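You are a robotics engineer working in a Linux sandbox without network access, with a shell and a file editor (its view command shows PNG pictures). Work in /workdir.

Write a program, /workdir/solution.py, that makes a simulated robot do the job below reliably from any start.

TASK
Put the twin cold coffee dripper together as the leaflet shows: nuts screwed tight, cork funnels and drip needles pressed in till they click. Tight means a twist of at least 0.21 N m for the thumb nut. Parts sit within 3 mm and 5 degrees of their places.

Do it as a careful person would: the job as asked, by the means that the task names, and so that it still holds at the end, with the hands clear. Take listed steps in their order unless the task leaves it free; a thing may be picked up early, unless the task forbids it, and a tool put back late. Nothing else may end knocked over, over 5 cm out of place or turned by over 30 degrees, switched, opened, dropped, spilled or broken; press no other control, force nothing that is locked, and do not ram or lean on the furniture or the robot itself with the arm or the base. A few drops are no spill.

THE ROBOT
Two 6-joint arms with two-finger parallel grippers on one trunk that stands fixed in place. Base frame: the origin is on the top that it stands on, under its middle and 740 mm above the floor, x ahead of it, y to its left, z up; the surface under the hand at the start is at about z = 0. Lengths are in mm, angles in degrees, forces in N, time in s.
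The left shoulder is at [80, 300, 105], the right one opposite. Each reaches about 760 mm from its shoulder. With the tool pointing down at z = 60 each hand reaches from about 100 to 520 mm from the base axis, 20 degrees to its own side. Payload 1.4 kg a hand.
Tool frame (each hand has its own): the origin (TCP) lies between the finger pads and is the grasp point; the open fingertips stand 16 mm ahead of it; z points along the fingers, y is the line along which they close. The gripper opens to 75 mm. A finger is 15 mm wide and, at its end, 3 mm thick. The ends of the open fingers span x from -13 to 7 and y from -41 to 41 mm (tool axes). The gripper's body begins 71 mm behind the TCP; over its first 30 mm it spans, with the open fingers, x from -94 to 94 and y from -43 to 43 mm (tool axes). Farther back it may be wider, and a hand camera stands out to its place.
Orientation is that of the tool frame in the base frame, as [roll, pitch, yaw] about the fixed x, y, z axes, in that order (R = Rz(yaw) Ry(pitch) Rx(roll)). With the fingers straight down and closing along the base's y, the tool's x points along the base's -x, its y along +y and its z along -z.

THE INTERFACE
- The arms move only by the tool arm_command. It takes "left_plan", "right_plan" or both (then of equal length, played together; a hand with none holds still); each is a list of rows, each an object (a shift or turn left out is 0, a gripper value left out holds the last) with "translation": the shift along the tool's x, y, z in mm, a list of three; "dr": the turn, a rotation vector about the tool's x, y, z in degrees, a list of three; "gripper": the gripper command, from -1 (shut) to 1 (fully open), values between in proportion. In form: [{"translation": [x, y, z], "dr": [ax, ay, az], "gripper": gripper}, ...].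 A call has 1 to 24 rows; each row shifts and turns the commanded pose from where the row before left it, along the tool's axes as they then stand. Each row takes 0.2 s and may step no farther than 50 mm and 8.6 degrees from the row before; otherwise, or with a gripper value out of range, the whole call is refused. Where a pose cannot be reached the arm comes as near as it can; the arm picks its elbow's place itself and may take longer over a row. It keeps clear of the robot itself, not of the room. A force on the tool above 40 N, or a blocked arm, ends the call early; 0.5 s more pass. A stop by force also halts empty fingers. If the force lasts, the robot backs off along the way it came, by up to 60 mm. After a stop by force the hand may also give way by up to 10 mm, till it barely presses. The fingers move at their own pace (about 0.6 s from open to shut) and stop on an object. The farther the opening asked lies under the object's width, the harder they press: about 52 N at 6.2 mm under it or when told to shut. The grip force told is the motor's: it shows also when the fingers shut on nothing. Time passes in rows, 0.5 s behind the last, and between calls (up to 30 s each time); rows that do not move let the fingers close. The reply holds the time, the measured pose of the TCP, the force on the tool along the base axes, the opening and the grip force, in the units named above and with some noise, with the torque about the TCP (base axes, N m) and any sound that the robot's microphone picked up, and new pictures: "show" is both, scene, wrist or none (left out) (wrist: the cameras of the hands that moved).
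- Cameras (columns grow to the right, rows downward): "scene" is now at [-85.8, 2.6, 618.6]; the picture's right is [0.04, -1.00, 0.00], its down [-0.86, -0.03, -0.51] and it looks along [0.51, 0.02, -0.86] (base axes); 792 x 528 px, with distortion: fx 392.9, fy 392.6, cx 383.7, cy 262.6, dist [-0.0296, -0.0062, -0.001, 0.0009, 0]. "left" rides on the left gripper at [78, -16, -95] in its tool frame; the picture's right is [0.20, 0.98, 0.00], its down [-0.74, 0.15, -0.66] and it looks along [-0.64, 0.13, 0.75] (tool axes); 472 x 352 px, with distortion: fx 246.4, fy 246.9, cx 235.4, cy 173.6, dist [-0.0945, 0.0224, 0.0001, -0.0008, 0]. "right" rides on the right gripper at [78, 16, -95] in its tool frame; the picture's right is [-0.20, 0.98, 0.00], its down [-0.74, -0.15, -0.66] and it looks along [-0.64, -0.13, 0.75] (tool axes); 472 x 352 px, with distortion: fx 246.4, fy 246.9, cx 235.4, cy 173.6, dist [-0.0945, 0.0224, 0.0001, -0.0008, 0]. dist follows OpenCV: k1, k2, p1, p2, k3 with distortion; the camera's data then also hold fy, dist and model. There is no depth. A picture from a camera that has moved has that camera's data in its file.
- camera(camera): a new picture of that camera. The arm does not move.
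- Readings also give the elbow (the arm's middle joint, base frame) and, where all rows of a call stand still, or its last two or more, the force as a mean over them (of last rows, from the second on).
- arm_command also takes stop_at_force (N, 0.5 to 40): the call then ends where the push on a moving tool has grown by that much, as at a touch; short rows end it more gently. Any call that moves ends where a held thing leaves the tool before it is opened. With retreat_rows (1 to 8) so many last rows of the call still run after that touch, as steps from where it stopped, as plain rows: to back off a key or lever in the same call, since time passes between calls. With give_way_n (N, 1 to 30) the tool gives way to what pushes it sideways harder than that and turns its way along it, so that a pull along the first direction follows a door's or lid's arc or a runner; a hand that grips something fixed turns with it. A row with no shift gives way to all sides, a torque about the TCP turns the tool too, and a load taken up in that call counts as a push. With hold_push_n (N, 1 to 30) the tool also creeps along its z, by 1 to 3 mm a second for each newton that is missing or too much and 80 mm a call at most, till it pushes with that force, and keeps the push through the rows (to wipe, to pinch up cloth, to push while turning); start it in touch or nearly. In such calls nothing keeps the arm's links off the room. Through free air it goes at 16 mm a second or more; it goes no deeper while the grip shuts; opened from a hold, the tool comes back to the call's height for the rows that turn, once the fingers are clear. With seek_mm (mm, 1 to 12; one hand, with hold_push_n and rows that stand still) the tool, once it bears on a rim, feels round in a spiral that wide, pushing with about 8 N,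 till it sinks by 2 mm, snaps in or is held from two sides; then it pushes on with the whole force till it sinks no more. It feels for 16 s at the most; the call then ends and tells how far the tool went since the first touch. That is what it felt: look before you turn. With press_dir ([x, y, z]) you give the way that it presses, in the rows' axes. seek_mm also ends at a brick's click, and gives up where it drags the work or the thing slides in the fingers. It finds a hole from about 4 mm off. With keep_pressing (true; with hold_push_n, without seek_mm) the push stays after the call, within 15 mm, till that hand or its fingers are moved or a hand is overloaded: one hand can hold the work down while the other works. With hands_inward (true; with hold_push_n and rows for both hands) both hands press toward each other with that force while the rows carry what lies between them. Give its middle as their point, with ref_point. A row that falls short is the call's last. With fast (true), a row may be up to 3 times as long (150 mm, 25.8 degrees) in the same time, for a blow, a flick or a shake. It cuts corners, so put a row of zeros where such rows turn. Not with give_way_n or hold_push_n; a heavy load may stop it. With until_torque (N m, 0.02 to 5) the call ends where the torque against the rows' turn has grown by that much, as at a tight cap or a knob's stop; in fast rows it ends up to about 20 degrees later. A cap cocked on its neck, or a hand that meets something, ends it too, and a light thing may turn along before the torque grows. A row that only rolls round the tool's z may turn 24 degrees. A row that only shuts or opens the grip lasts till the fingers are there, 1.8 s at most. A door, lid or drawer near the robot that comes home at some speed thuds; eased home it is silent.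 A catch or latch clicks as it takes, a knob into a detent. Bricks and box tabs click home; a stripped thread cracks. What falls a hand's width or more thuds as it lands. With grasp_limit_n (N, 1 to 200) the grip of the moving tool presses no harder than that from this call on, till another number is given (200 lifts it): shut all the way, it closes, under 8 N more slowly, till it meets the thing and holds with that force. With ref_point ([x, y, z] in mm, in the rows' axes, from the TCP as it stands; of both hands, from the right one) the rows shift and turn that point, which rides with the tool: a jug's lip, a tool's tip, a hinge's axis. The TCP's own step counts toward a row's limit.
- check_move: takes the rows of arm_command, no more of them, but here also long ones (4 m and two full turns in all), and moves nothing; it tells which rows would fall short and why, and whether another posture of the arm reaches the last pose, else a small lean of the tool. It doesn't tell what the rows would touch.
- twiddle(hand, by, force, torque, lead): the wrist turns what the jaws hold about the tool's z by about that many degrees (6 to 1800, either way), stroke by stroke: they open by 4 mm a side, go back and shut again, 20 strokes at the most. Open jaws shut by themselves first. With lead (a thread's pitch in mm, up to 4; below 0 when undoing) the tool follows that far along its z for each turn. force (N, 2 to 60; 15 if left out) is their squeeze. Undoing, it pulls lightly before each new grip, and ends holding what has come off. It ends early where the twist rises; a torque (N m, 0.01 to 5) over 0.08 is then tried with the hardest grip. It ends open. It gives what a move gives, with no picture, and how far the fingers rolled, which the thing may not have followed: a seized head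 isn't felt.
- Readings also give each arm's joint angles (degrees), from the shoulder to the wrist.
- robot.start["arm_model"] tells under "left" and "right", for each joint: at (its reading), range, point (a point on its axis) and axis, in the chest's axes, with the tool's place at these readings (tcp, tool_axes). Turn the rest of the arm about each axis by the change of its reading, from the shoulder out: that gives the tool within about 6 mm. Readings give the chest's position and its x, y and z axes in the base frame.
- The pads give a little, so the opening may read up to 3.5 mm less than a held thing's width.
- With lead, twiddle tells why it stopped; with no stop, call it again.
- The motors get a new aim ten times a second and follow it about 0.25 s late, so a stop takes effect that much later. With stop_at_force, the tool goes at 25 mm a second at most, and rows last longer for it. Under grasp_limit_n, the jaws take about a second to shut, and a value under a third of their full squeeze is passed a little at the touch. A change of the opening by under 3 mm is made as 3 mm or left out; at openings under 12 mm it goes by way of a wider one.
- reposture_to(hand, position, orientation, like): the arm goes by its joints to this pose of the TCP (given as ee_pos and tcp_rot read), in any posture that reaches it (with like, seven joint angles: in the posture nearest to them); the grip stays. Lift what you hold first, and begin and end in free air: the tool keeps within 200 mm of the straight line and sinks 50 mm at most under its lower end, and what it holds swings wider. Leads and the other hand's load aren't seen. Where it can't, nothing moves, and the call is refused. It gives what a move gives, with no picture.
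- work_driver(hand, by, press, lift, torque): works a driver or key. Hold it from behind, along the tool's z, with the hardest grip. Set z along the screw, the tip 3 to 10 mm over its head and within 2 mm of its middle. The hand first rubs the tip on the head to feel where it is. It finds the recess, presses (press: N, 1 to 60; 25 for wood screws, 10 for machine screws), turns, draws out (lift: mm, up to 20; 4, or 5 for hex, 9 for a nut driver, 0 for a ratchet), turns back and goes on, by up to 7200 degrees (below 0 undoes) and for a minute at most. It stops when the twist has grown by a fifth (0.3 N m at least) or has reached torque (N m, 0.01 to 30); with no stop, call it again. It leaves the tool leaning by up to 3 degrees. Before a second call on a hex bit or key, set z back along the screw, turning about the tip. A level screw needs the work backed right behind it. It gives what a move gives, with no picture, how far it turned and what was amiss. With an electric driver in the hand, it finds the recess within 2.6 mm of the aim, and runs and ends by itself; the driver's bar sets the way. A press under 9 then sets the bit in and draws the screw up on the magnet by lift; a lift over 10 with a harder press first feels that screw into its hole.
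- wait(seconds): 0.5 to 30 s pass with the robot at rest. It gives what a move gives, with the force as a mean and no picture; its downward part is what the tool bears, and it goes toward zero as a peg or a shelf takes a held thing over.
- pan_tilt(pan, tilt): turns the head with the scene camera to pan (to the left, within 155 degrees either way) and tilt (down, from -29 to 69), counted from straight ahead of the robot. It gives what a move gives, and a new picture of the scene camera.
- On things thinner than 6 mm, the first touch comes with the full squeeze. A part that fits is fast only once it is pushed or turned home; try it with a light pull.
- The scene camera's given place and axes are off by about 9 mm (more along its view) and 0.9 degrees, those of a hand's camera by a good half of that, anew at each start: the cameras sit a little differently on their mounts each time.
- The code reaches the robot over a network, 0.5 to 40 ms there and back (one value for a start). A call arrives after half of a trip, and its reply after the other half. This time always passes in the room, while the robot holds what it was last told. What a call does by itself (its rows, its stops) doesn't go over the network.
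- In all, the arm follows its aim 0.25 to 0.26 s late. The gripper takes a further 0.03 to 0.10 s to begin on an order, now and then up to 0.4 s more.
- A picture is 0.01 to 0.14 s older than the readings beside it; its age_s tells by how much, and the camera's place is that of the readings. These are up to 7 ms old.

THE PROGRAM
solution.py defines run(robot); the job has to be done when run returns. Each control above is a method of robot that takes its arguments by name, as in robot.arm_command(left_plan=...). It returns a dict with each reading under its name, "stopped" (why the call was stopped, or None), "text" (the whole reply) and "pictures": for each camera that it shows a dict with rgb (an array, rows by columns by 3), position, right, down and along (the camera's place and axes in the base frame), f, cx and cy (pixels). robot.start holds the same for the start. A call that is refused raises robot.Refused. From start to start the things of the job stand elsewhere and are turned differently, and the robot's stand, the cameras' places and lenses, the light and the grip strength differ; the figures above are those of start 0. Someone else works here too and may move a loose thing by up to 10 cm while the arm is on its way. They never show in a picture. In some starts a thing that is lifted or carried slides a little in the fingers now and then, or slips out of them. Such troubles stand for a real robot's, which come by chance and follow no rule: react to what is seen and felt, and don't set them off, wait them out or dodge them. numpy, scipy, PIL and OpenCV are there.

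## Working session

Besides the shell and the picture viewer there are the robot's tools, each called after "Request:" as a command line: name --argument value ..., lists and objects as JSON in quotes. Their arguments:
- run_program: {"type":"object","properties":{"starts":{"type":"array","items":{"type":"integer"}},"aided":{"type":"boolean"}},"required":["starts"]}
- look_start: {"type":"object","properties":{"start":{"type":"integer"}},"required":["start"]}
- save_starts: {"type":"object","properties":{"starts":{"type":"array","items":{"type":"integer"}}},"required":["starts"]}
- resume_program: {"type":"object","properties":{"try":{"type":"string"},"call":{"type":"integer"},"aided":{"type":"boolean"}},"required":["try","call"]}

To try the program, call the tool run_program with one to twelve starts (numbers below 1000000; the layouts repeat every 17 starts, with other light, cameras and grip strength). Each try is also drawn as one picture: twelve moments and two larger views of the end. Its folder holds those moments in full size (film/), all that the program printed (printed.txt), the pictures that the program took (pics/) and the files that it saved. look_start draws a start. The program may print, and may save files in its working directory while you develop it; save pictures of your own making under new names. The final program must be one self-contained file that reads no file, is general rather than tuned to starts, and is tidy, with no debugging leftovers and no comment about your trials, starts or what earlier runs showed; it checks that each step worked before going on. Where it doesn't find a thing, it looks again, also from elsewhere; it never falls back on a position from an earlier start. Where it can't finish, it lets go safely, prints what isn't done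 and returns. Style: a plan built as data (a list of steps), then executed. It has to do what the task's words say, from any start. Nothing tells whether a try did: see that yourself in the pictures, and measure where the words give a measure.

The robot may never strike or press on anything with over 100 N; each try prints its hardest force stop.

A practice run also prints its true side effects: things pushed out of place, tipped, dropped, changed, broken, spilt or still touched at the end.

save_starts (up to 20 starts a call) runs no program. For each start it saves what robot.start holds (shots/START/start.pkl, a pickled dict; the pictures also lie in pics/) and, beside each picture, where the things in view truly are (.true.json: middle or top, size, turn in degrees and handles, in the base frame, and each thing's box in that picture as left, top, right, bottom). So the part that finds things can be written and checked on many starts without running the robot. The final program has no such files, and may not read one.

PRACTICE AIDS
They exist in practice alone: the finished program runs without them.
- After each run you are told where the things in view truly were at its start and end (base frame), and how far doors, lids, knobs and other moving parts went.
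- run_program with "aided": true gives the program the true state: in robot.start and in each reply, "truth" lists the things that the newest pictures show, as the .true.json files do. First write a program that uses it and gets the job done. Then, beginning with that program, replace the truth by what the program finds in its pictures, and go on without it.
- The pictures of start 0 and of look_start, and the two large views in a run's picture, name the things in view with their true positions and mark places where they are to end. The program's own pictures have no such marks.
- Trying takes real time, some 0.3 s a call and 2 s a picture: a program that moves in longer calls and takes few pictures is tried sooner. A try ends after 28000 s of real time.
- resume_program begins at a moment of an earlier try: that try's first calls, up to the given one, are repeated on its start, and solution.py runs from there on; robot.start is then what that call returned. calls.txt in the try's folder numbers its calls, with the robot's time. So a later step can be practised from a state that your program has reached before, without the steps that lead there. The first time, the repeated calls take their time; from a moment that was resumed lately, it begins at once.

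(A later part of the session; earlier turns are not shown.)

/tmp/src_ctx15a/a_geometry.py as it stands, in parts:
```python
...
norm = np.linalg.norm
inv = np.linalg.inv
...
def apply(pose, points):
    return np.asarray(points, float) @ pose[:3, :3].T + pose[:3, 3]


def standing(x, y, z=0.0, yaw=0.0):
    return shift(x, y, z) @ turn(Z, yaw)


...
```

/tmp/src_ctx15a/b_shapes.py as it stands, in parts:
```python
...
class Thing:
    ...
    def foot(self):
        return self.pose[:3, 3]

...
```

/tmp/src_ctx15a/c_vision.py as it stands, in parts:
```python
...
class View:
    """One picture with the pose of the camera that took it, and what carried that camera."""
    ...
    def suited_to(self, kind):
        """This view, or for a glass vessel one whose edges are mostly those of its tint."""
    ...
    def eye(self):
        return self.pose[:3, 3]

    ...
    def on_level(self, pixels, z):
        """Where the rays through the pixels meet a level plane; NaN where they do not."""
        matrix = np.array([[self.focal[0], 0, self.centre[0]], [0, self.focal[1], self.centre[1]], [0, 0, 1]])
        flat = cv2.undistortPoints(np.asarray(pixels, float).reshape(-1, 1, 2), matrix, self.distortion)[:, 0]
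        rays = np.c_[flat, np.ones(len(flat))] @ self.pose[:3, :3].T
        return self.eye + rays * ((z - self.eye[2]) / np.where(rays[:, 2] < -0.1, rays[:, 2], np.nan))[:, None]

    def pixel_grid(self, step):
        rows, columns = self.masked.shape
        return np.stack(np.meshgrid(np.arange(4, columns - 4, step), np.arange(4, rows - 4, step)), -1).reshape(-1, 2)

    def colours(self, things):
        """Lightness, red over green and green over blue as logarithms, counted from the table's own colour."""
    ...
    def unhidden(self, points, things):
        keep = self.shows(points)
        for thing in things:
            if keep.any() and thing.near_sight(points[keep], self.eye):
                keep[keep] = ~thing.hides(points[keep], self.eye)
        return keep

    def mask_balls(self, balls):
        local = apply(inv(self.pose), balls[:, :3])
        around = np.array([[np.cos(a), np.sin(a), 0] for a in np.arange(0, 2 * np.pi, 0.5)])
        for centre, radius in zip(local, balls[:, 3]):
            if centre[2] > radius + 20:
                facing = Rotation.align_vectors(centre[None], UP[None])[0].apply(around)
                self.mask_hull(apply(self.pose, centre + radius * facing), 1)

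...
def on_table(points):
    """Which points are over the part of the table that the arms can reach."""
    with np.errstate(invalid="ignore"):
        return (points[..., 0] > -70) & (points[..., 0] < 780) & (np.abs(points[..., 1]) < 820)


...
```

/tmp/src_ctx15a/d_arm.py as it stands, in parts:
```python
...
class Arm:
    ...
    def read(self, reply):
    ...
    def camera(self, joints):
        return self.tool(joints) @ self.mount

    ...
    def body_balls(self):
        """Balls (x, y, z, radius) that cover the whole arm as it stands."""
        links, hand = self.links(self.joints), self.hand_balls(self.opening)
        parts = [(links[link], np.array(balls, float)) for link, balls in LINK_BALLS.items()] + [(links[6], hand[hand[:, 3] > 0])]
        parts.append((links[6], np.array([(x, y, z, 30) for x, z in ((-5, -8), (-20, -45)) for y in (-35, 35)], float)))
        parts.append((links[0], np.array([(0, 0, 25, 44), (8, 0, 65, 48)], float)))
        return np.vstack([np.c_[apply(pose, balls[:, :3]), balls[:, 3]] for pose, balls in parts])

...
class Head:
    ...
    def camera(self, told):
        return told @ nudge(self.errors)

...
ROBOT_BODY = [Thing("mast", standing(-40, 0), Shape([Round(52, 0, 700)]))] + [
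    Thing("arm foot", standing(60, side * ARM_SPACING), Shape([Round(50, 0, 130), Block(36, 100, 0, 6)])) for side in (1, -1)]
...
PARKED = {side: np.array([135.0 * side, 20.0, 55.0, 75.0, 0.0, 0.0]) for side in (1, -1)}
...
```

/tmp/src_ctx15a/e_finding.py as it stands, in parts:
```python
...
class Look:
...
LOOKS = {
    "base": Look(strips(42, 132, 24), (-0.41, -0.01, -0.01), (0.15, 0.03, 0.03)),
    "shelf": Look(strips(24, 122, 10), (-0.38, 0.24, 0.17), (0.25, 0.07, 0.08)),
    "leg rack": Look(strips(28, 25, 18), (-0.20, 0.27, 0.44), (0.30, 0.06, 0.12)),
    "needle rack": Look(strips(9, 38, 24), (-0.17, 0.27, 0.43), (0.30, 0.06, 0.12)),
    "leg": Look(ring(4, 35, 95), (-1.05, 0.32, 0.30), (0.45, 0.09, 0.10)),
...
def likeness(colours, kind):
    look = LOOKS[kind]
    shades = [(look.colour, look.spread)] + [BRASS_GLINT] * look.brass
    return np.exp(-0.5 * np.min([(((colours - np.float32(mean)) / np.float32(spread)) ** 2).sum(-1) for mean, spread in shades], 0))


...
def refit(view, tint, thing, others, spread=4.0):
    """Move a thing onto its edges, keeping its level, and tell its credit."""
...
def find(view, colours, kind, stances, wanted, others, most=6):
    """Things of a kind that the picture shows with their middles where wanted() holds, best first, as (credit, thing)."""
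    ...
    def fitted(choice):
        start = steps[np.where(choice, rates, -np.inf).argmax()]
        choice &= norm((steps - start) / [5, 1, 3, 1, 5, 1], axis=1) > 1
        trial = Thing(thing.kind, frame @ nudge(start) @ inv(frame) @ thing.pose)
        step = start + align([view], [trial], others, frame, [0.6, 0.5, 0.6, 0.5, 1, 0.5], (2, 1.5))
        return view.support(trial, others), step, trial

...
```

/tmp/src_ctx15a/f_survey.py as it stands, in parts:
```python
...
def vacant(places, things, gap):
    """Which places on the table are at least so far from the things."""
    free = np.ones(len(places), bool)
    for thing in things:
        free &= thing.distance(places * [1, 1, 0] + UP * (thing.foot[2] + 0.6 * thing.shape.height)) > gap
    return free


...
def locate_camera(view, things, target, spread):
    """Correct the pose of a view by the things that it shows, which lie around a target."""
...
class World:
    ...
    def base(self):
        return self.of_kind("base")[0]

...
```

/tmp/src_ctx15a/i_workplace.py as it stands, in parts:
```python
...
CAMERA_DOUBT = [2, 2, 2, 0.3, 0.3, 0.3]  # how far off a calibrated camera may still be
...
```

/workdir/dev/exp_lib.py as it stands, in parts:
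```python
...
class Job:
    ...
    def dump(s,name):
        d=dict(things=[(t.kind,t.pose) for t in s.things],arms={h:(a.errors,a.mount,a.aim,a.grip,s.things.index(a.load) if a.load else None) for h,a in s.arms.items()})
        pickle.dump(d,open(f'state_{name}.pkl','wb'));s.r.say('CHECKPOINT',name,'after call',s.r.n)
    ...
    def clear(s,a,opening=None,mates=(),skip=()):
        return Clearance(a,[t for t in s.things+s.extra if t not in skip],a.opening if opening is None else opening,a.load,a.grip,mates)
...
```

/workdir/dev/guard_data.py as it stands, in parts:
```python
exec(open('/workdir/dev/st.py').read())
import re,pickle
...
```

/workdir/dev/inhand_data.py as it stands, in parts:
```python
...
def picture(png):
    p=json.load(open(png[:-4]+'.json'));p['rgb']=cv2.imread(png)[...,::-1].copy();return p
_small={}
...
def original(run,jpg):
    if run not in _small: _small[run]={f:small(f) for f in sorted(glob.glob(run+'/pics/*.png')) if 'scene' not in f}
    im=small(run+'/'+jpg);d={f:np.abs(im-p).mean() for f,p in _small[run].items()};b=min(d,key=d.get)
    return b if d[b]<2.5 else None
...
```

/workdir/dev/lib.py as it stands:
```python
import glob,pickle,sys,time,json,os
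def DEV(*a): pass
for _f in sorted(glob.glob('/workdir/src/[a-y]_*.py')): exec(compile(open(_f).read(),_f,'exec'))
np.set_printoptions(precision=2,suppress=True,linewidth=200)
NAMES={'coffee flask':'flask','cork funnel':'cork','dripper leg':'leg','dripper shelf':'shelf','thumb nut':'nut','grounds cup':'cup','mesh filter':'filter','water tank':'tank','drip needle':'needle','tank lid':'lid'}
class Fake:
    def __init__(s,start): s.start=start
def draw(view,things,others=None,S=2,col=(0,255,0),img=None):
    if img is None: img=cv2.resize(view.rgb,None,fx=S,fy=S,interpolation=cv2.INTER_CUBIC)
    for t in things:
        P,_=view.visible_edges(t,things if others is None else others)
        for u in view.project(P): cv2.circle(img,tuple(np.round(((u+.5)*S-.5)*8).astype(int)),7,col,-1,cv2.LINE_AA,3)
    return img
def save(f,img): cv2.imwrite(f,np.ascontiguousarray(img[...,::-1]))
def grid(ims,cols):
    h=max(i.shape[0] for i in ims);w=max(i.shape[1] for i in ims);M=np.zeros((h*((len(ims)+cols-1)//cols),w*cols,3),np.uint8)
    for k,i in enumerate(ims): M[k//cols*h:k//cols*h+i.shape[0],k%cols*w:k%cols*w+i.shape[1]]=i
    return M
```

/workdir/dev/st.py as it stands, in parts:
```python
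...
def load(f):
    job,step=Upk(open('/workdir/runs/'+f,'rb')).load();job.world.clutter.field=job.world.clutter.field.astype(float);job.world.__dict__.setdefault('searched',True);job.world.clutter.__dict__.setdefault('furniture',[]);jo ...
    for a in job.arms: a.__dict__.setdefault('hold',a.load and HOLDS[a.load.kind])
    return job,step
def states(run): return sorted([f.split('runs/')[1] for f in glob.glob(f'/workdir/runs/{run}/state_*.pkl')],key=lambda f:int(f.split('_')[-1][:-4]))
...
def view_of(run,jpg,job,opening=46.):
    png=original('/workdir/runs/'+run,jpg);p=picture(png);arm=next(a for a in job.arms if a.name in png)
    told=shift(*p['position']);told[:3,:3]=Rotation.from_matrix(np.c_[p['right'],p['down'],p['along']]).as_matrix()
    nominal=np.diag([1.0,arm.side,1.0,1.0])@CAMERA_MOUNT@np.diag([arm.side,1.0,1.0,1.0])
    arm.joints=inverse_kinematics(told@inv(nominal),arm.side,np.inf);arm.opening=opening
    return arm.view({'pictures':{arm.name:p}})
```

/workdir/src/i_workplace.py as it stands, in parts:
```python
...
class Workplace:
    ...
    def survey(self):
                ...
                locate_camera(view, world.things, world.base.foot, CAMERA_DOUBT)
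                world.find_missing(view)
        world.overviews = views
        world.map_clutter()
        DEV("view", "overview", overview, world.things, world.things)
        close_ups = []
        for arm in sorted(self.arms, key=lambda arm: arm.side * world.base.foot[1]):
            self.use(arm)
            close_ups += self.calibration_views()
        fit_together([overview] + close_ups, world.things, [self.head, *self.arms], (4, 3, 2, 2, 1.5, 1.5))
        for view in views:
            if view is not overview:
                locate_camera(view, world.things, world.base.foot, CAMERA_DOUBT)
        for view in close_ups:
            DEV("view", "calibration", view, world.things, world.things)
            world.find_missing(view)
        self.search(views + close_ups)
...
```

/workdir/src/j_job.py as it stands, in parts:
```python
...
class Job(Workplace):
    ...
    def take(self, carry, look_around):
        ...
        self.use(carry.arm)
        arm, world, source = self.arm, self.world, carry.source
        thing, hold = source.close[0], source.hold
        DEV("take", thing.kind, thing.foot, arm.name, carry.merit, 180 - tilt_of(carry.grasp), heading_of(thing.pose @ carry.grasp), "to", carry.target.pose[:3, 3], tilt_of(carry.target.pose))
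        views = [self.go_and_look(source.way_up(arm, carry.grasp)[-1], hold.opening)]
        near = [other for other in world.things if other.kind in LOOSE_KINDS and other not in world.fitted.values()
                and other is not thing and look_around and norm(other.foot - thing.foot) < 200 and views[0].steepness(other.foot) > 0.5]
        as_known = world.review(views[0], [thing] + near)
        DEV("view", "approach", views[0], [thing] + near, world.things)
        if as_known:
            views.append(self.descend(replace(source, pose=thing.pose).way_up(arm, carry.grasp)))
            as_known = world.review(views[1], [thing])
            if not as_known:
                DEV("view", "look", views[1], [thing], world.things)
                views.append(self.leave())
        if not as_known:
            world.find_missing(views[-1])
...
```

View /tmp/m.jpg

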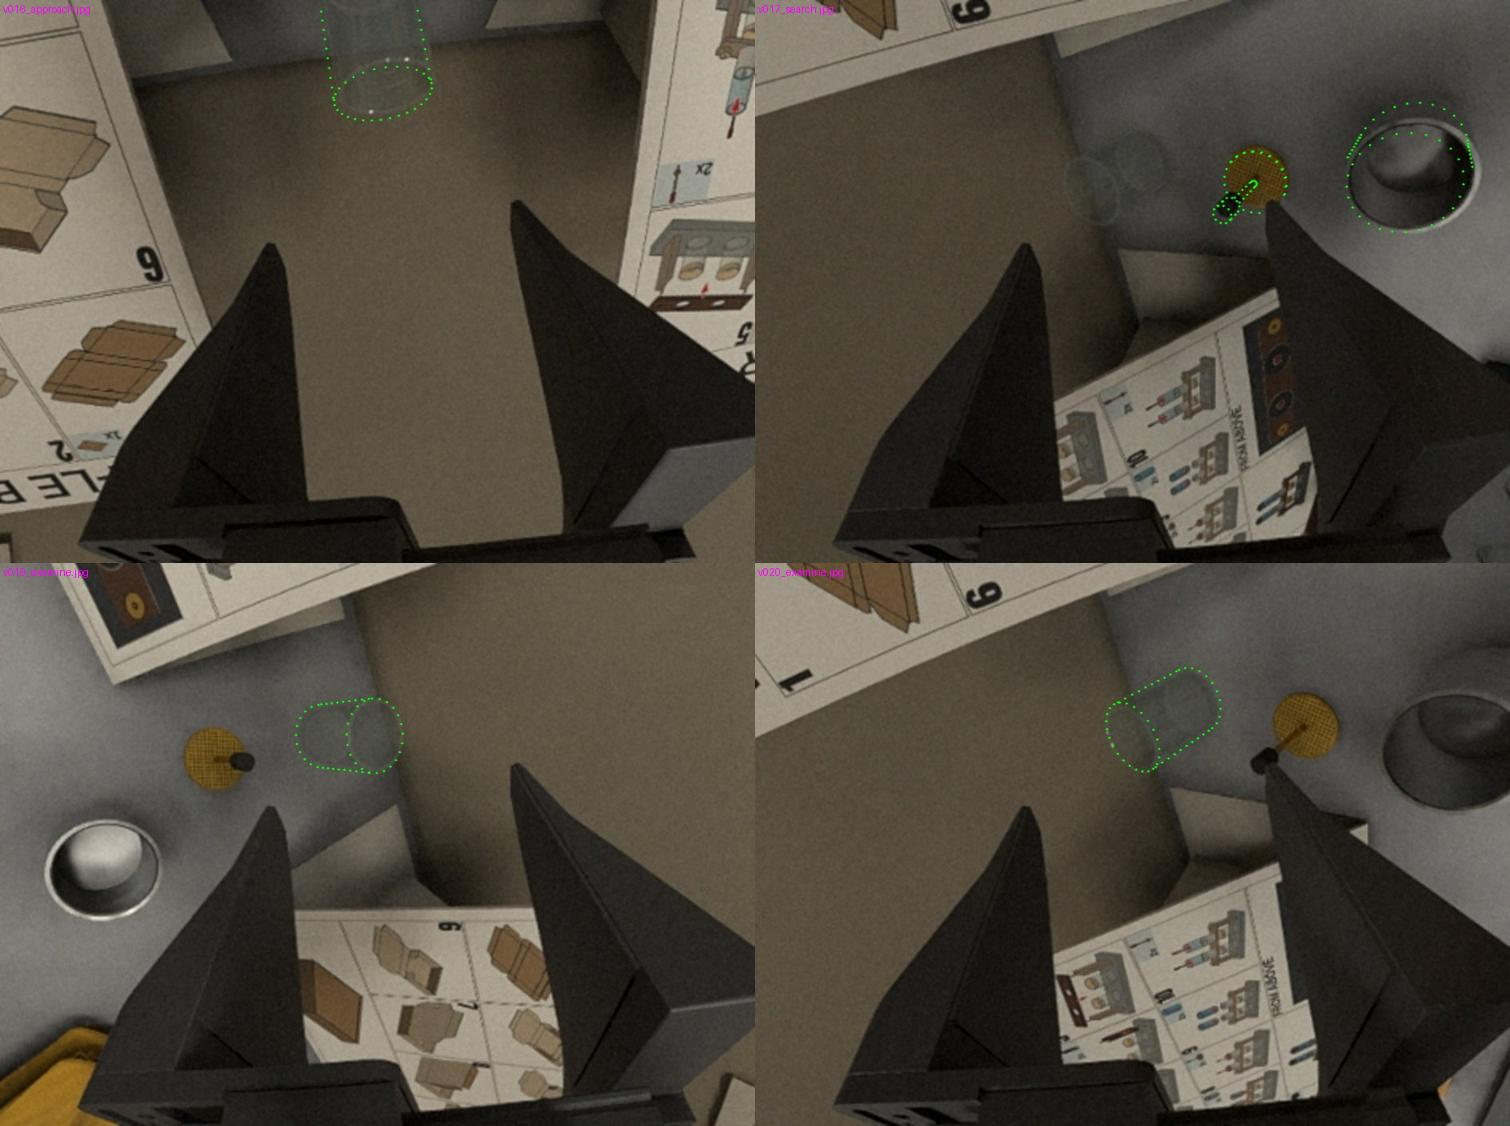

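```bash
cd /workdir; cat src/c*.py
```

```text
# ---------------------------------------------------------------------------
# Pictures, and fitting the edges of known shapes to them
# ---------------------------------------------------------------------------
class View:
    """One picture with the pose of the camera that took it, and what carried that camera."""

    def __init__(self, picture, carrier=None):
        self.rgb, self.carrier = picture["rgb"], carrier
        self.pose = shift(*picture["position"])
        self.pose[:3, :3] = Rotation.from_matrix(np.c_[picture["right"], picture["down"], picture["along"]]).as_matrix()
        self.reading = self.pose  # what the carrier needs to tell where its camera was
        self.focal = np.array([picture["f"], picture.get("fy", picture["f"])])
        self.centre = np.array([picture["cx"], picture["cy"]])
        self.distortion = np.asarray(picture.get("dist", np.zeros(5)), float)
        self.masked = np.zeros(self.rgb.shape[:2], np.uint8)
        self.screen = np.zeros(4)  # a plane in the camera's frame, in front of which nothing is masked
        image = cv2.GaussianBlur(self.rgb.astype(np.float32), (0, 0), 0.6)
        self.take_edges(image, 10 / np.sqrt(cv2.GaussianBlur(image, (0, 0), 1.5) + 8))

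    def take_edges(self, image, gain):
        """The gain evens out the picture's grain between light and shade."""
        self.gradient, self.gain = [cv2.Sobel(image, -1, dx, 1 - dx) / 8 for dx in (1, 0)], gain
        gx, gy = (gradient * gain for gradient in self.gradient)
        tensor = np.dstack([(gx * gx - gy * gy).mean(2), (2 * gx * gy).mean(2)])
        self.grain = tensor / (norm(tensor, axis=2, keepdims=True) + 4)  # edge directions, by twice their angle

    def suited_to(self, kind):
        """This view, or for a glass vessel one whose edges are mostly those of its tint."""
        if not SHAPES[kind].clear:
            return self
        levels, view = 20 * np.sqrt(self.rgb.astype(np.float32) + 8), copy(self)
        light = cv2.GaussianBlur(levels.mean(2), (0, 0), 0.6)
        if kind == "flask":
            green = cv2.GaussianBlur(levels @ np.float32([-0.5, 1, -0.5]), (0, 0), 1.0)
            image = np.dstack([8 * cv2.GaussianBlur(np.clip(green - np.median(green), -4, 7), (0, 0), 1.2), 0.5 * light])
        else:
            image = np.dstack([cv2.GaussianBlur(levels @ np.float32([-1, 0, 1]), (0, 0), 0.8), 0.3 * light])
        view.take_edges(image, np.ones_like(image))
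        return view

    @property
    def eye(self):
        return self.pose[:3, 3]

    def steepness(self, point):
        return (self.eye - point)[2] / norm(self.eye - point)

    def to_pixels(self, local):
        flat = local[..., :2] / np.maximum(local[..., 2:], 1e-3)
        x, y = flat[..., 0], flat[..., 1]
        r2 = np.minimum(x * x + y * y, 3)
        k1, k2, p1, p2 = self.distortion[:4]
        gain = 1 + r2 * (k1 + r2 * k2)
        bent = [x * gain + 2 * p1 * x * y + p2 * (r2 + 2 * x * x), y * gain + p1 * (r2 + 2 * y * y) + 2 * p2 * x * y]
        return np.stack(bent, -1) * self.focal + self.centre

    def project(self, points):
        return self.to_pixels(apply(inv(self.pose), points))

    def on_level(self, pixels, z):
        """Where the rays through the pixels meet a level plane; NaN where they do not."""
        matrix = np.array([[self.focal[0], 0, self.centre[0]], [0, self.focal[1], self.centre[1]], [0, 0, 1]])
        flat = cv2.undistortPoints(np.asarray(pixels, float).reshape(-1, 1, 2), matrix, self.distortion)[:, 0]
        rays = np.c_[flat, np.ones(len(flat))] @ self.pose[:3, :3].T
        return self.eye + rays * ((z - self.eye[2]) / np.where(rays[:, 2] < -0.1, rays[:, 2], np.nan))[:, None]

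    def pixel_grid(self, step):
        rows, columns = self.masked.shape
        return np.stack(np.meshgrid(np.arange(4, columns - 4, step), np.arange(4, rows - 4, step)), -1).reshape(-1, 2)

    def colours(self, things):
        """Lightness, red over green and green over blue as logarithms, counted from the table's own colour."""
        red, green, blue = cv2.split(np.log(cv2.GaussianBlur(self.rgb.astype(np.float32), (0, 0), 0.8) + 6))
        colours = np.dstack([(red + green + blue) / 3, red - green, green - blue])
        spots = self.on_level(self.pixel_grid(12), 0)
        spots = spots[on_table(spots)]
        spots = spots[self.unhidden(spots, things)]
        seen = sample(colours, self.project(spots)) if len(spots) > 20 else colours[::12, ::12].reshape(-1, 3)
        greyest = seen[np.argsort(norm(seen[:, 1:], axis=1))[:int(0.7 * len(seen))]]
        return colours - np.median(seen[norm(seen[:, 1:] - np.median(greyest[:, 1:], 0), axis=1) < 0.08], 0)

    def spots(self, points):
        """The pixels of points, and which of them fall within the picture and not on a masked part of it."""
        local = apply(inv(self.pose), points)
        pixels = self.to_pixels(local)
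        inside = (local[..., 2] > 20) & ((pixels > 3) & (pixels < np.array(self.rgb.shape[1::-1]) - 4)).all(-1)
        index = np.where(inside[..., None], pixels + 0.5, 0).astype(int)
        return pixels, inside & ((self.masked[index[..., 1], index[..., 0]] == 0) | (local @ self.screen[:3] + self.screen[3] > 0))

    def shows(self, points):
        return self.spots(points)[1]

    def unhidden(self, points, things):
        keep = self.shows(points)
        for thing in things:
            if keep.any() and thing.near_sight(points[keep], self.eye):
                keep[keep] = ~thing.hides(points[keep], self.eye)
        return keep

    def mask_balls(self, balls):
        local = apply(inv(self.pose), balls[:, :3])
        around = np.array([[np.cos(a), np.sin(a), 0] for a in np.arange(0, 2 * np.pi, 0.5)])
        for centre, radius in zip(local, balls[:, 3]):
            if centre[2] > radius + 20:
                facing = Rotation.align_vectors(centre[None], UP[None])[0].apply(around)
                self.mask_hull(apply(self.pose, centre + radius * facing), 1)

    def mask_hull(self, points, margin):
        hull = cv2.convexHull(np.clip(self.project(points), -2e4, 2e4).round().astype(np.int32))
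        cv2.fillConvexPoly(self.masked, hull, 1)
        cv2.polylines(self.masked, [hull], True, 1, 2 * margin + 1)

    def normals(self, points, directions):
        along = self.project(points + 0.2 * directions) - self.project(points)
        return along[..., ::-1] * [1, -1] / np.maximum(norm(along, axis=-1, keepdims=True), 1e-9)

    def contrast(self, pixels, normals, steps):
        """Strength of the edge across the normals at some steps along them, less what runs the other way."""
        pixels, normals = pixels[:, None], normals[:, None]
        gx, gy = (sample(image, pixels + normals * steps[:, None]) * sample(self.gain, pixels) for image in self.gradient)
        nx, ny = normals[..., :1], normals[..., 1:]
        across, along = (np.sqrt((g * g).mean(-1)) for g in (gx * nx + gy * ny, gx * ny - gy * nx))
        return across - 0.5 * along

    def visible_edges(self, thing, others, pixel_spacing=3.0):
        spacing = np.clip(pixel_spacing * norm(thing.foot - self.eye) / self.focal[0], 1.0, 12.0)
        points, directions = thing.edges(self.eye, spacing)
        keep = self.unhidden(points, [other for other in others if other is not thing])
        return points[keep], directions[keep]

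    def nearest_edges(self, points, normals, reach):
        """Offsets in pixels from the points to the nearest strong edges, and their strengths."""
        steps = np.arange(-reach - 0.5, reach + 0.6, 0.5)
        profile = self.contrast(self.project(points), normals, steps)
        peaks = (profile[:, 1:-1] >= profile[:, :-2]) & (profile[:, 1:-1] > profile[:, 2:])
        merit = peaks * np.minimum(profile[:, 1:-1], 12) * np.exp(-((steps[1:-1] / reach) ** 2))
        best, rows = merit.argmax(1) + 1, np.arange(len(points))
        before, top, after = (profile[rows, best + k] for k in (-1, 0, 1))
        offsets = steps[best] + 0.25 * (before - after) / np.minimum(before - 2 * top + after, -1e-6)
        return np.clip(offsets, -reach, reach), np.where(merit.max(1) > 0, top, 0)

    def evidence(self, points, directions, reach):
        """Normal equations for a small motion of the points in the camera's frame."""
        if not len(points):
            return np.zeros((6, 6)), np.zeros(6)
        normals = self.normals(points, directions)
        offsets, strengths = self.nearest_edges(points, normals, reach)
        local = apply(inv(self.pose), points)
        pixels = self.to_pixels(local)
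        slope = np.stack([((self.to_pixels(local + 0.01 * axis) - pixels) * normals).sum(1) / 0.01 for axis in np.eye(3)], 1)
        jacobian = np.c_[slope, np.radians(np.cross(local, slope))]
        weights = np.clip(strengths - FAINT_EDGE, 0, 3) / 3 / (1 + (offsets / max(0.4, reach / 3)) ** 2)
        return jacobian.T @ (jacobian * weights[:, None]), jacobian.T @ (weights * offsets)

    def agreement(self, thing, others, reach=1.0):
        """Share of the thing's visible edges that the picture bears out, and how many there are."""
        points, directions = self.visible_edges(thing, others)
        if not len(points):
            return 0.0, 0
        offsets, strengths = self.nearest_edges(points, self.normals(points, directions), reach + 1)
        return float(np.mean((np.abs(offsets) < reach) & (strengths > 2 * FAINT_EDGE))), len(points)

    def alignment(self, points, normals, grain=None):
        """From -1 to 1, how well the picture's edges run across the normals at each of a stack of point sets."""
        pixels, shown = self.spots(points)
        return shown * (sample(self.grain if grain is None else grain, pixels) * doubled(normals)).sum(-1)

    def bears_out(self, thing, others):
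        """From 0 to 1, how well a thing's edges match those of the picture in place and direction."""
        points, directions = self.visible_edges(thing, others)
        if not len(points):
            return 0.0
        return max(0.0, self.alignment(points, self.normals(points, directions)).mean()) * np.sqrt(self.agreement(thing, others)[0])

    def support(self, thing, others):
        """How many more points of a thing's edges the picture speaks for than against, allowing them a pixel's play."""
        points, directions = self.visible_edges(thing, others)
        normals, pixels = self.normals(points, directions), self.project(points)
        best = np.max([(sample(self.grain, pixels + step * normals) * doubled(normals)).sum(-1) for step in (-1.2, 0, 1.2)], 0)
        return (np.clip(1.3 * best, -0.3, 1) - 0.4).sum()

    def rate(self, points, directions, frame, steps, blur):
        """How well edge points lie on the blurred edges of the picture after each of some steps for nudge() in a frame."""
        grain = cv2.GaussianBlur(self.grain * ((self.masked == 0) | (blur < 1.2))[..., None], (0, 0), blur)
        normals, local, rates = self.normals(points, directions), apply(inv(frame), points), []
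        for some in np.array_split(steps, len(steps) // 200 + 1):
            turns = frame[:3, :3] @ Rotation.from_rotvec(some[:, 3:], degrees=True).as_matrix()
            moved = local @ turns.transpose(0, 2, 1) + apply(frame, some[:, :3])[:, None]
            rates.append(self.alignment(moved, normals, grain).sum(1))
        return np.concatenate(rates)


FAINT_EDGE = 0.7


def doubled(normals):
    return np.c_[normals[:, 0] ** 2 - normals[:, 1] ** 2, 2 * normals[:, 0] * normals[:, 1]]


def on_table(points):
    """Which points are over the part of the table that the arms can reach."""
    with np.errstate(invalid="ignore"):
        return (points[..., 0] > -70) & (points[..., 0] < 780) & (np.abs(points[..., 1]) < 820)


def sample(image, pixels):
    flat = np.ascontiguousarray(pixels, np.float32).reshape(-1, 2)
    padded = np.resize(flat, (len(flat) // 1024 + 1, 1024, 2))
    values = cv2.remap(image, padded, None, cv2.INTER_LINEAR, borderMode=cv2.BORDER_REPLICATE)
    return values.reshape(padded.shape[0] * 1024, -1)[:len(flat)].reshape(pixels.shape[:-1] + image.shape[2:])


def adjust(pairs, others, assign, spread, reaches, start=None):
    """Fit parameters so that things lie on their edges in the pictures.

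    pairs lists (view, thing); assign(values) sets the poses of both from the parameters,
    whose prior is zero with the given spread. Returns their values.
    """
    spread = np.asarray(spread, float)
    values = np.zeros(len(spread)) if start is None else np.array(start, float)

    def relative(trial):
        assign(trial)
        return inv([view.pose for view, thing in pairs]) @ [thing.pose for view, thing in pairs]

    for reach in reaches:
        back = inv(relative(values))
        motions = np.array([relative(values + 1e-3 * unit) @ back for unit in np.eye(len(values))])
        spin = np.degrees(motions[..., [2, 0, 1], [1, 2, 0]] - motions[..., [1, 2, 0], [2, 0, 1]]) / 2
        slopes = np.concatenate([motions[..., :3, 3], spin], -1) / 1e-3
        assign(values)
        matrix, vector = np.diag(spread ** -2), -values * spread ** -2
        for k, (view, thing) in enumerate(pairs):
            information, pull = view.evidence(*view.visible_edges(thing, others), reach)
            matrix += slopes[:, k] @ information @ slopes[:, k].T
            vector += slopes[:, k] @ pull
        values = values + np.linalg.solve(matrix, vector)
    assign(values)
    return values


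def best_step(views, things, others, frame, spread):
    """Search, from blurred to sharp, for the nudge() in a frame that puts the things' edges on those of the pictures."""
    edges = [np.vstack([np.hstack(view.visible_edges(thing, others, 5)) for thing in things]) for view in views]
    edges = [lines[::len(lines) // 350 + 1] for lines in edges]
    random, count = np.random.default_rng(0), min(2500, 12 ** np.count_nonzero(spread))
    steps = random.normal(size=(count, 6)) * spread
    for blur in (5, 4, 3, 2, 1.5, 1):
        rates = sum(view.rate(lines[:, :3], lines[:, 3:], frame, steps, blur) for view, lines in zip(views, edges))
        best = steps[np.argsort(-rates)[:10 + count // 100]]
        scatter = random.normal(size=(count // 4 + 30, len(best))) @ (best - best.mean(0)) * 0.6 / np.sqrt(len(best))
        jitter = random.normal(size=scatter.shape) * spread * 0.02 * blur
        steps = np.vstack([best, best[random.integers(len(best), size=len(scatter))] + scatter + jitter])
    return best[0] * (rates.max() > 0)


def align(views, things, others, frame, spread, reaches=(3, 2, 1.5, 1.5), search=False):
    """Move things together onto their edges. The spread is that of shifts and turns in a frame; the step made there is returned."""
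    poses, spread = [thing.pose for thing in things], np.asarray(spread, float)

    def assign(step):
        for thing, pose in zip(things, poses):
            thing.pose = frame @ nudge(step) @ inv(frame) @ pose

    start = best_step(views, things, others, frame, spread) if search else None
    return adjust([(view, thing) for view in views for thing in things], others, assign, np.maximum(spread, 1e-3), reaches, start)
```

```bash
cd /workdir; grep -h "^review flask" runs/05[2489]*/log.txt runs/060*/log.txt | awk '{print $NF}' | sort -n | tr '\n' ' '; echo; for r in runs/058* runs/060*; do echo $r $(grep "^review flask" $r/log.txt | awk '{print $NF}' | tr '\n' ' ') "found:" $(grep "^found flask" $r/log.txt | awk '{print $NF}' | tr '\n' ' '); done; cat dev/inhand_data.py | head -30; grep -n "flask" src/b*.py
```

```text
0.01 0.02 0.02 0.03 0.04 0.04 0.05 0.07 0.1 0.11 0.11 0.13 0.14 0.15 0.16 0.17 0.17 0.17 0.17 0.18 0.19 0.2 0.2 0.2 0.2 0.2 0.21 0.21 0.21 0.21 0.21 0.21 0.21 0.21 0.22 0.22 0.22 0.22 0.22 0.23 0.23 0.23 0.23 0.23 0.23 0.23 0.24 0.24 0.24 0.24 0.24 0.24 0.24 0.24 0.24 0.24 0.25 0.25 0.25 0.25 0.25 0.25 0.25 0.25 0.25 0.26 0.26 0.26 0.26 0.26 0.26 0.26 0.26 0.27 0.27 0.27 0.27 0.27 0.27 0.27 0.28 0.28 0.28 0.28 0.28 0.28 0.28 0.28 0.28 0.29 0.29 0.29 0.29 0.29 0.29 0.29 0.29 0.29 0.29 0.29 0.29 0.29 0.29 0.29 0.29 0.29 0.3 0.3 0.3 0.3 0.3 0.3 0.3 0.3 0.3 0.3 0.3 0.31 0.31 0.31 0.31 0.31 0.31 0.31 0.31 0.31 0.31 0.31 0.32 0.32 0.32 0.32 0.32 0.32 0.32 0.32 0.33 0.33 0.33 0.33 0.33 0.34 0.34 0.34 0.35 0.35 0.35 0.35 0.35 0.35 0.35 0.36 0.36 0.36 0.36 0.37 0.37 0.37 0.37 0.37 0.37 0.37 0.37 0.37 0.37 0.38 0.38 0.38 0.39 0.39 0.39 0.39 0.39 0.4 0.4 0.4 0.4 0.4 0.4 0.4 0.41 0.41 0.42 0.42 0.42 0.42 0.43 0.43 0.43 0.43 0.43 0.43 0.44 0.44 0.45 0.45 0.46 0.46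 0.46 0.47 0.49 0.5 0.51 0.51 
runs/058_start57 0.2 0.42 0.37 0.39 found: 0.45 0.47
runs/058_start58 0.38 0.31 0.32 0.36 found: 0.41 0.41
runs/058_start59 0.29 0.02 0.35 0.31 0.27 0.3 0.32 found: 0.46 0.43 0.33
runs/058_start60 0.44 0.3 0.42 0.29 found: 0.59 0.46
runs/058_start61 0.38 0.37 0.21 0.26 found: 0.48 0.34
runs/058_start62 0.31 0.01 0.41 0.46 0.32 0.3 found: 0.47 0.41 0.43
runs/058_start63 0.4 0.24 0.35 0.23 found: 0.43 0.39
runs/058_start64 0.24 0.03 0.3 0.2 0.31 0.4 found: 0.36 0.36 0.21
runs/058_start65 0.25 0.25 0.34 0.31 found: 0.43 0.38
runs/058_start66 0.37 0.02 0.39 0.42 0.29 0.4 found: 0.53 0.38 0.39
runs/060_start67 0.28 0.35 0.34 0.33 found: 0.46 0.45
runs/060_start68 0.27 0.31 0.29 0.04 0.28 0.2 found: 0.46 0.41 0.3
runs/060_start69 0.37 0.46 0.31 0.37 0.37 0.35 0.29 found: 0.51 0.5
runs/060_start70 0.34 0.47 0.04 found: 0.44 0.19
runs/060_start71 0.24 0.26 0.28 0.21 0.19 0.26 0.17 0.26 0.31 0.22 0.24 0.25 0.17 0.22 0.28 0.16 found: 0.46 0.41
runs/060_start72 0.27 0.3 0.31 0.23 found: 0.47 0.37
runs/060_start73 0.29 0.24 0.21 0.29 0.24 found: 0.42 0.5
runs/060_start74 0.25 0.4 0.3 0.38 found: 0.4 0.32
runs/060_start75 0.21 0.24 0.26 0.28 found: 0.4 0.17
runs/060_start76 0.39 0.46 0.37 0.43 found: 0.44 0.42
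exec(open('/workdir/dev/lib.py').read())
import re
class Upk(pickle.Unpickler):
    def persistent_load(s,p): return None if p[0]=='log' else globals()[p[1]] if p[0]=='cls' else SHAPES[p[1]] if p[0]=='shape' else None
def nums(s): return np.array([float(x) for x in re.findall(r'-?\d+\.?\d*(?:e-?\d+)?',s)])
def picture(png):
    p=json.load(open(png[:-4]+'.json'));p['rgb']=cv2.imread(png)[...,::-1].copy();return p
_small={}
def small(f): return cv2.resize(cv2.imread(f),(59,44),interpolation=cv2.INTER_AREA).astype(np.float32)
def original(run,jpg):
    if run not in _small: _small[run]={f:small(f) for f in sorted(glob.glob(run+'/pics/*.png')) if 'scene' not in f}
    im=small(run+'/'+jpg);d={f:np.abs(im-p).mean() for f,p in _small[run].items()};b=min(d,key=d.get)
    return b if d[b]<2.5 else None
if __name__=='__main__':
  out=[]
  for run in sorted(sum([glob.glob(f'/workdir/runs/{p}_*') for p in sys.argv[1:]],[])):
    L=open(run+'/log.txt').read().splitlines();st=sorted(glob.glob(run+'/state_*.pkl'))
    if not st: continue
    job,_=Upk(open(st[0],'rb')).load();mounts={a.name:a.mount for a in job.arms};carry=0
    for i,l in enumerate(L):
        if l.startswith('  #'):
            n=int(l.split()[0][1:]);m=re.search(r' w=([\d.]+)',l)
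            if m: w=float(m[1])
        elif l.startswith('take '):
            kind=l.split()[1];t=l.split(']')[1].split();hand=t[0];lean=float(t[2]);hold=HOLDS[kind]
        elif l.startswith('gripped'):
            slip=nums(l)[1:];g0=nudge(slip*[1,0,1,0,1,0],hold.pads)@inv(hold.grasp(lean));g=g0;k=0;carry+=1;pecked=0
        elif l.startswith('lower'): pecked+=1
        elif l.startswith('inhand'):
            v=nums(l);err=None
96:STATION, POST = 50.0, 115.0  # distances of a flask and of a leg from the middle of the base
103:    "flask": Shape([Round(27, 0, 72)], clear=True),
114:CLOSE_UP_SHAPES = {"flask": Shape([Round(26.7, 3.2, 73.2, 23.7)], [Round(23.5, 10.1, 10.1)], clear=True)}
```

```bash
cd /workdir; cat dev/lib.py; sed -n 1,125p src/b*.py; ls runs/060_start70/pics | head -40 | tr '\n' ' '; cat runs/060_start70/pics/$(ls runs/060_start70/pics | grep json | grep -v true | sed -n 5p) | head -c 600
```

```text
import glob,pickle,sys,time,json,os
def DEV(*a): pass
for _f in sorted(glob.glob('/workdir/src/[a-y]_*.py')): exec(compile(open(_f).read(),_f,'exec'))
np.set_printoptions(precision=2,suppress=True,linewidth=200)
NAMES={'coffee flask':'flask','cork funnel':'cork','dripper leg':'leg','dripper shelf':'shelf','thumb nut':'nut','grounds cup':'cup','mesh filter':'filter','water tank':'tank','drip needle':'needle','tank lid':'lid'}
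class Fake:
    def __init__(s,start): s.start=start
def draw(view,things,others=None,S=2,col=(0,255,0),img=None):
    if img is None: img=cv2.resize(view.rgb,None,fx=S,fy=S,interpolation=cv2.INTER_CUBIC)
    for t in things:
        P,_=view.visible_edges(t,things if others is None else others)
        for u in view.project(P): cv2.circle(img,tuple(np.round(((u+.5)*S-.5)*8).astype(int)),7,col,-1,cv2.LINE_AA,3)
    return img
def save(f,img): cv2.imwrite(f,np.ascontiguousarray(img[...,::-1]))
def grid(ims,cols):
    h=max(i.shape[0] for i in ims);w=max(i.shape[1] for i in ims);M=np.zeros((h*((len(ims)+cols-1)//cols),w*cols,3),np.uint8)
    for k,i in enumerate(ims): M[k//cols*h:k//cols*h+i.shape[0],k%cols*w:k%cols*w+i.shape[1]]=i
    return M


# ---------------------------------------------------------------------------
# The shapes of the kit, each in its own frame with z = 0 at its foot
# ---------------------------------------------------------------------------
@dataclass(frozen=True)
class Round:
    """An upright cylinder or tube; a ring where bottom and top are equal."""
    radius: float
    bottom: float
    top: float
    bore: float = 0.0
    y: float = 0.0

    def lines(self, eye, spacing):
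        thin = self.bore and self.radius - self.bore < spacing  # the rim shows as one edge
        lines = []
        for radius, z in {(self.radius, self.bottom), (0 if thin else self.radius, self.top), (self.bore, self.top)}:
            if radius:
                a = np.linspace(0, 2 * np.pi, max(10, int(2 * np.pi * radius / spacing)), endpoint=False)
                lines.append(np.c_[radius * np.cos(a), self.y + radius * np.sin(a), 0 * a + z, -np.sin(a), np.cos(a), 0 * a])
        towards = np.arctan2(eye[1] - self.y, eye[0])
        half = np.arccos(min(1.0, self.radius / max(1e-6, np.hypot(eye[0], eye[1] - self.y))))
        for a in (towards - half, towards + half):
            x, y = self.radius * np.cos(a), self.y + self.radius * np.sin(a)
            lines.append(segment((x, y, self.bottom), (x, y, self.top), spacing))
        return lines

    def crossing(self, start, way, inset):
        """Where along start + t * way a ray is within the outline seen from above."""
        flat = start[:, :2] - [0, self.y]
        a, b = (way[:, :2] ** 2).sum(1), (flat * way[:, :2]).sum(1)
        root = np.sqrt(np.maximum(b * b - a * ((flat ** 2).sum(1) - (self.radius - inset) ** 2), 0))
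        return (-b - root) / a, (-b + root) / a

    def side_distance(self, points):
        radial = np.hypot(points[..., 0], points[..., 1] - self.y)
        return np.maximum(radial - self.radius, self.bore - radial) if self.bore else radial - self.radius


@dataclass(frozen=True)
class Block:
    """A box given by its half lengths; a rectangle where bottom and top are equal."""
    half_x: float
    half_y: float
    bottom: float
    top: float
    y: float = 0.0

    def lines(self, eye, spacing):
        corners = [(i * self.half_x, self.y + j * self.half_y) for i, j in ((1, 1), (-1, 1), (-1, -1), (1, -1))]
        lines = []
        for a, b in zip(corners, corners[1:] + corners[:1]):
            lines += [segment((*a, z), (*b, z), spacing) for z in {self.bottom, self.top}]
            lines.append(segment((*a, self.bottom), (*a, self.top), spacing))
        return lines

    def crossing(self, start, way, inset):
        flat, half = start[:, :2] - [0, self.y], np.array([self.half_x, self.half_y]) - inset
        a, b = (-half - flat) / way[:, :2], (half - flat) / way[:, :2]
        return np.minimum(a, b).max(1), np.maximum(a, b).min(1)

    def side_distance(self, points):
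        return corner_distance(np.abs(points[..., 0]) - self.half_x, np.abs(points[..., 1] - self.y) - self.half_y)


def segment(start, end, spacing):
    """Points along a straight edge, each followed by the edge's direction."""
    start, way = np.asarray(start, float), np.subtract(end, start)
    count = int(norm(way) / spacing)
    points = start + way * ((np.arange(count) + 0.5) / max(count, 1))[:, None]
    return np.c_[points, np.tile(way / max(norm(way), 1e-9), (count, 1))]


def corner_distance(a, b):
    return np.hypot(np.maximum(a, 0), np.maximum(b, 0)) + np.minimum(np.maximum(a, b), 0)


def both(shape):
    return [shape, replace(shape, y=-shape.y)]


class Shape:
    """Solids, and marks that only show as edges, also through a clear wall; surface points outline it for keeping clear."""

    def __init__(self, solids, marks=(), clear=False):
        self.solids, self.marks, self.clear = solids, marks, clear
        self.height = max(solid.top for solid in solids)
        eyes = [np.array([x, y, 0.0]) for x, y in ((1e4, 0), (0, 1e4))]
        points = np.vstack([line[:, :3] for solid in solids for eye in eyes for line in solid.lines(eye, 12)])
        self.surface = points[np.unique(np.round(points / 8), axis=0, return_index=True)[1]]
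        self.round = all(isinstance(solid, Round) for solid in solids)
        self.extent = norm(points, axis=1).max() + 12


STATION, POST = 50.0, 115.0  # distances of a flask and of a leg from the middle of the base
SHAPES = {
    "base": Shape([Block(55, 145, 0, 24)], both(Round(28.5, 24, 24, y=STATION)) + both(Block(28.5, 8.5, 24, 24, y=POST))),
    "leg rack": Shape([Block(37, 75, 0, 18)]),
    "needle rack": Shape([Block(15, 45, 0, 24)]),
    "shelf rest": Shape([Block(34, 112, 0, 12)]),
    "pump stand": Shape([Block(56, 56, 0, 138), Block(37, 37, 138, 184)]),
    "flask": Shape([Round(27, 0, 72)], clear=True),
    "cork": Shape([Round(28, 7.6, 16), Round(23, 0, 7.6)]),
    "leg": Shape([Block(27.6, 7.8, 0, 117.5), Round(2.8, 118, 144)]),
    "shelf": Shape([Block(29, 132, 0, 10)], both(Round(20, 10, 10, y=STATION)) + both(Round(4, 10, 10, y=POST))),
    "nut": Shape([Round(13.3, 4, 16), Round(9, 0, 4)], [Round(3.1, 16, 16), Round(3.1, 0, 0)]),
    "cup": Shape([Round(27, 18, 68, 23.6), Round(16.2, 0, 18)]),
    "filter": Shape([Round(23, 1, 2.6), Round(2.3, 3, 46), Round(6, 46.5, 60)]),
    "tank": Shape([Round(27.7, 7, 95), Round(22.5, 0, 7)], clear=True),
    "needle": Shape([Round(6, 68, 88), Round(3, 0, 68), Round(8, 16, 19)]),
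    "lid": Shape([Round(28, 7.5, 16, 8), Round(23.6, 0, 7.5, 8)]),
}
CLOSE_UP_SHAPES = {"flask": Shape([Round(26.7, 3.2, 73.2, 23.7)], [Round(23.5, 10.1, 10.1)], clear=True)}


@dataclass(eq=False)
class Thing:
    kind: str
    pose: np.ndarray
    shape: Shape = None

    def __post_init__(self):
        self.shape = self.shape or SHAPES[self.kind]

000_left.json 000_left.png 000_right.json 000_right.png 000_scene.json 000_scene.png 009_scene.json 009_scene.png 010_scene.json 010_scene.png 011_scene.json 011_scene.png 016_right.json 016_right.png 019_right.json 019_right.png 022_right.json 022_right.png 028_left.json 028_left.png 031_left.json 031_left.png 032_left.json 032_left.png 034_left.json 034_left.png 036_left.json 036_left.png 041_left.json 041_left.png 042_left.json 042_left.png 043_left.json 043_left.png 051_left.json 051_left.png 057_right.json 057_right.png 058_right.json 058_right.png {"position": [-92.6, -39.7, 622.9], "right": [-0.5078, -0.8615, 0.0], "down": [-0.7136, 0.4206, -0.5603], "along": [0.4827, -0.2845, -0.8283], "f": 418.1, "cx": 383.7, "cy": 262.6, "fy": 417.8, "dist": [-0.0296, -0.0062, -0.001, 0.0009, 0], "model": "radial", "age_s": 0.047}
```

```bash
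cd /workdir; cat > dev/glass_data.py <<'E'
exec(open('/workdir/dev/st.py').read())
out=[]
for run in sorted(sum([glob.glob(f'/workdir/runs/{p}_start*') for p in ('052','054','058','060')],[])):
    name=run.split('/')[-1];S=states(name)
    if not S: continue
    L=open(run+'/log.txt').read().splitlines();cur=S[0];items=[];held=False;nstep=0
    for l in L:
        if l.startswith('STEP'):
            if 'flask' not in l: break
            cur=name+'/'+[w for w in l.split() if w.endswith('.pkl')][0];held=False
        elif l.startswith('gripped'): held=True
        elif 'pic v' in l and not held and any(k in l for k in('calibration','search','approach','look','examine')): items.append((cur,l.split()[-1]))
    job,_=load(S[0]);things=job.world.things
    for png in sorted(glob.glob(run+'/pics/*scene.png'))[1:4]:
        v=View(picture(png),job.head);v.pose=job.head.camera(v.reading)
        for a in job.arms:
            a.joints=PARKED[a.side];v.mask_balls(a.body_balls()+[0,0,0,8])
        locate_camera(v,things,job.world.base.foot,CAMERA_DOUBT)
        out.append(dict(run=name,png=png,tag='scene',pose=v.pose,masked=np.packbits(v.masked),screen=v.screen,things=[(t.kind,t.pose) for t in things],fitted=[]))
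    for st,jpg in items:
        job,_=load(st);png=original(run,jpg)
        if not png: continue
        v=view_of(name,jpg,job,75.)
        out.append(dict(run=name,png=png,tag=jpg,pose=v.pose,masked=np.packbits(v.masked),screen=v.screen,things=[(t.kind,t.pose) for t in job.world.things],fitted=[job.world.things.index(t) for t in job.world.fitted.values()]))
    _small.clear();print(name,len(out),flush=True)
pickle.dump(out,open('/workdir/dev/glass.pkl','wb'))
E
export OMP_NUM_THREADS=1 OPENBLAS_NUM_THREADS=1; time python3 dev/glass_data.py | tail -3; sed -n 125,180p src/b*.py
```

```text
060_start74 624
060_start75 653
060_start76 666

    @property
    def foot(self):
        return self.pose[:3, 3]

    @property
    def middle(self):
        return apply(self.pose, UP * self.shape.height / 2)

    @property
    def upright(self):
        return tilt_of(self.pose) < 30

    @property
    def directed(self):
        """Whether it shows how the thing is turned on the table."""
        return not (self.shape.round and self.upright)

    def close_up(self, pose=None):
        """A copy, in another pose if one is given, with the edges that show from nearby."""
        return Thing(self.kind, self.pose if pose is None else pose, CLOSE_UP_SHAPES.get(self.kind))

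    def edges(self, eye, spacing):
        """Points on the edges that show from the eye, and the directions of the edges there."""
        local_eye = apply(inv(self.pose), eye)
        marks = [line for mark in self.shape.marks for line in mark.lines(local_eye, spacing)]
        lines = np.vstack(marks + [line for solid in self.shape.solids for line in solid.lines(local_eye, spacing)])
        points, directions = apply(self.pose, lines[:, :3]), lines[:, 3:] @ self.pose[:3, :3].T
        shown = ~self.hides(points, eye)
        shown[:sum(map(len, marks))] |= self.shape.clear
        return points[shown], directions[shown]

    def near_sight(self, points, eye):
        """A quick test of whether the thing could stand between the eye and any of the points."""
        way = points - eye
        share = np.clip(way @ (self.foot - eye) / (way * way).sum(1), 0, 1)
        return norm(eye + way * share[:, None] - self.foot, axis=1).min() < self.shape.extent

    def hides(self, points, eye, inset=0.3):
        start = apply(inv(self.pose), points)
        way = apply(inv(self.pose), eye) - start
        way[np.abs(way) < 1e-9] = 1e-9
        hidden = np.zeros(len(points), bool)
        for solid in self.shape.solids:
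            a, b = (solid.bottom + inset - start[:, 2]) / way[:, 2], (solid.top - inset - start[:, 2]) / way[:, 2]
            enter, leave = solid.crossing(start, way, inset)
            hidden |= np.maximum(np.maximum(np.minimum(a, b), enter), 0) < np.minimum(np.minimum(np.maximum(a, b), leave), 1)
        return hidden

    def near(self, points, reach):
        return np.abs(points - self.foot).max(-1) < self.shape.extent + reach

    def distance(self, points):
        local = apply(inv(self.pose), points)
        height = local[..., 2]
        return np.min([corner_distance(s.side_distance(local), np.maximum(s.bottom - height, height - s.top)) for s in self.shape.solids], 0)
real	2m14.921s
user	2m8.390s
sys	0m3.150s
```

```bash
cd /workdir; cat > dev/glass_eval.py <<'E'
exec(open('/workdir/dev/st.py').read())
D=pickle.load(open('/workdir/dev/glass.pkl','rb'))
def mk(d):
    v=View(picture(d['png']));v.pose=d['pose'];v.masked=np.unpackbits(d['masked'])[:v.masked.size].reshape(v.masked.shape);v.screen=d['screen']
    return v,[Thing(k,p) for k,p in d['things']]
if __name__=='__main__':
  out=[];rng=np.random.default_rng(0);part=int(sys.argv[1])
  for n,d in enumerate(D):
    if n%2!=part: continue
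    v,things=mk(d);col=v.colours(things);tint=likeness(col,'flask');sv=v.suited_to('flask');base=[t for t in things if t.kind=='base'][0]
    fl=[t for k,t in enumerate(things) if t.kind=='flask']
    for t in fl:
        if things.index(t) in d['fitted']: continue
        others=[o for o in things if o is not t]
        if v.unhidden(apply(t.pose,LOOKS['flask'].probes),others).mean()<0.7: continue
        tr=copy(t);c=refit(sv,tint,tr,others,spread=5)
        if c is not None: out.append((n,'pos',tr.pose,c,things.index(t),norm(tr.foot-t.foot)))
    wanted=lambda p:(np.abs(apply(inv(base.pose),p)[...,1])<500)&vacant(p,things+ROBOT_BODY,12)&vacant(p,fl,45)
    for c,t in find(v,col,'flask',[np.eye(4)],wanted,things,most=4):
        if c>0 and vacant(t.foot[None],things,12)[0] and vacant(t.foot[None],fl,40)[0]: out.append((n,'neg',t.pose,c,-1,0))
    P=v.on_level(v.pixel_grid(16),30);P=P[on_table(P)];P=P[wanted(P)] if len(P) else P;P=P[v.unhidden(P,things)] if len(P) else P
    for p in P[rng.permutation(len(P))[:2]]:
        t=Thing('flask',standing(p[0],p[1]))
        if v.unhidden(apply(t.pose,LOOKS['flask'].probes),things).mean()<0.7: continue
        c=refit(sv,tint,t,things,spread=5)
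        if c is not None: out.append((n,'rnd',t.pose,c,-1,0))
  pickle.dump(out,open(f'/workdir/dev/glass_c{part}.pkl','wb'))
E
export OMP_NUM_THREADS=1 OPENBLAS_NUM_THREADS=1; time (python3 dev/glass_eval.py 0 & python3 dev/glass_eval.py 1; wait)
```

```text
real	1m47.644s
user	3m29.977s
sys	0m2.117s
```

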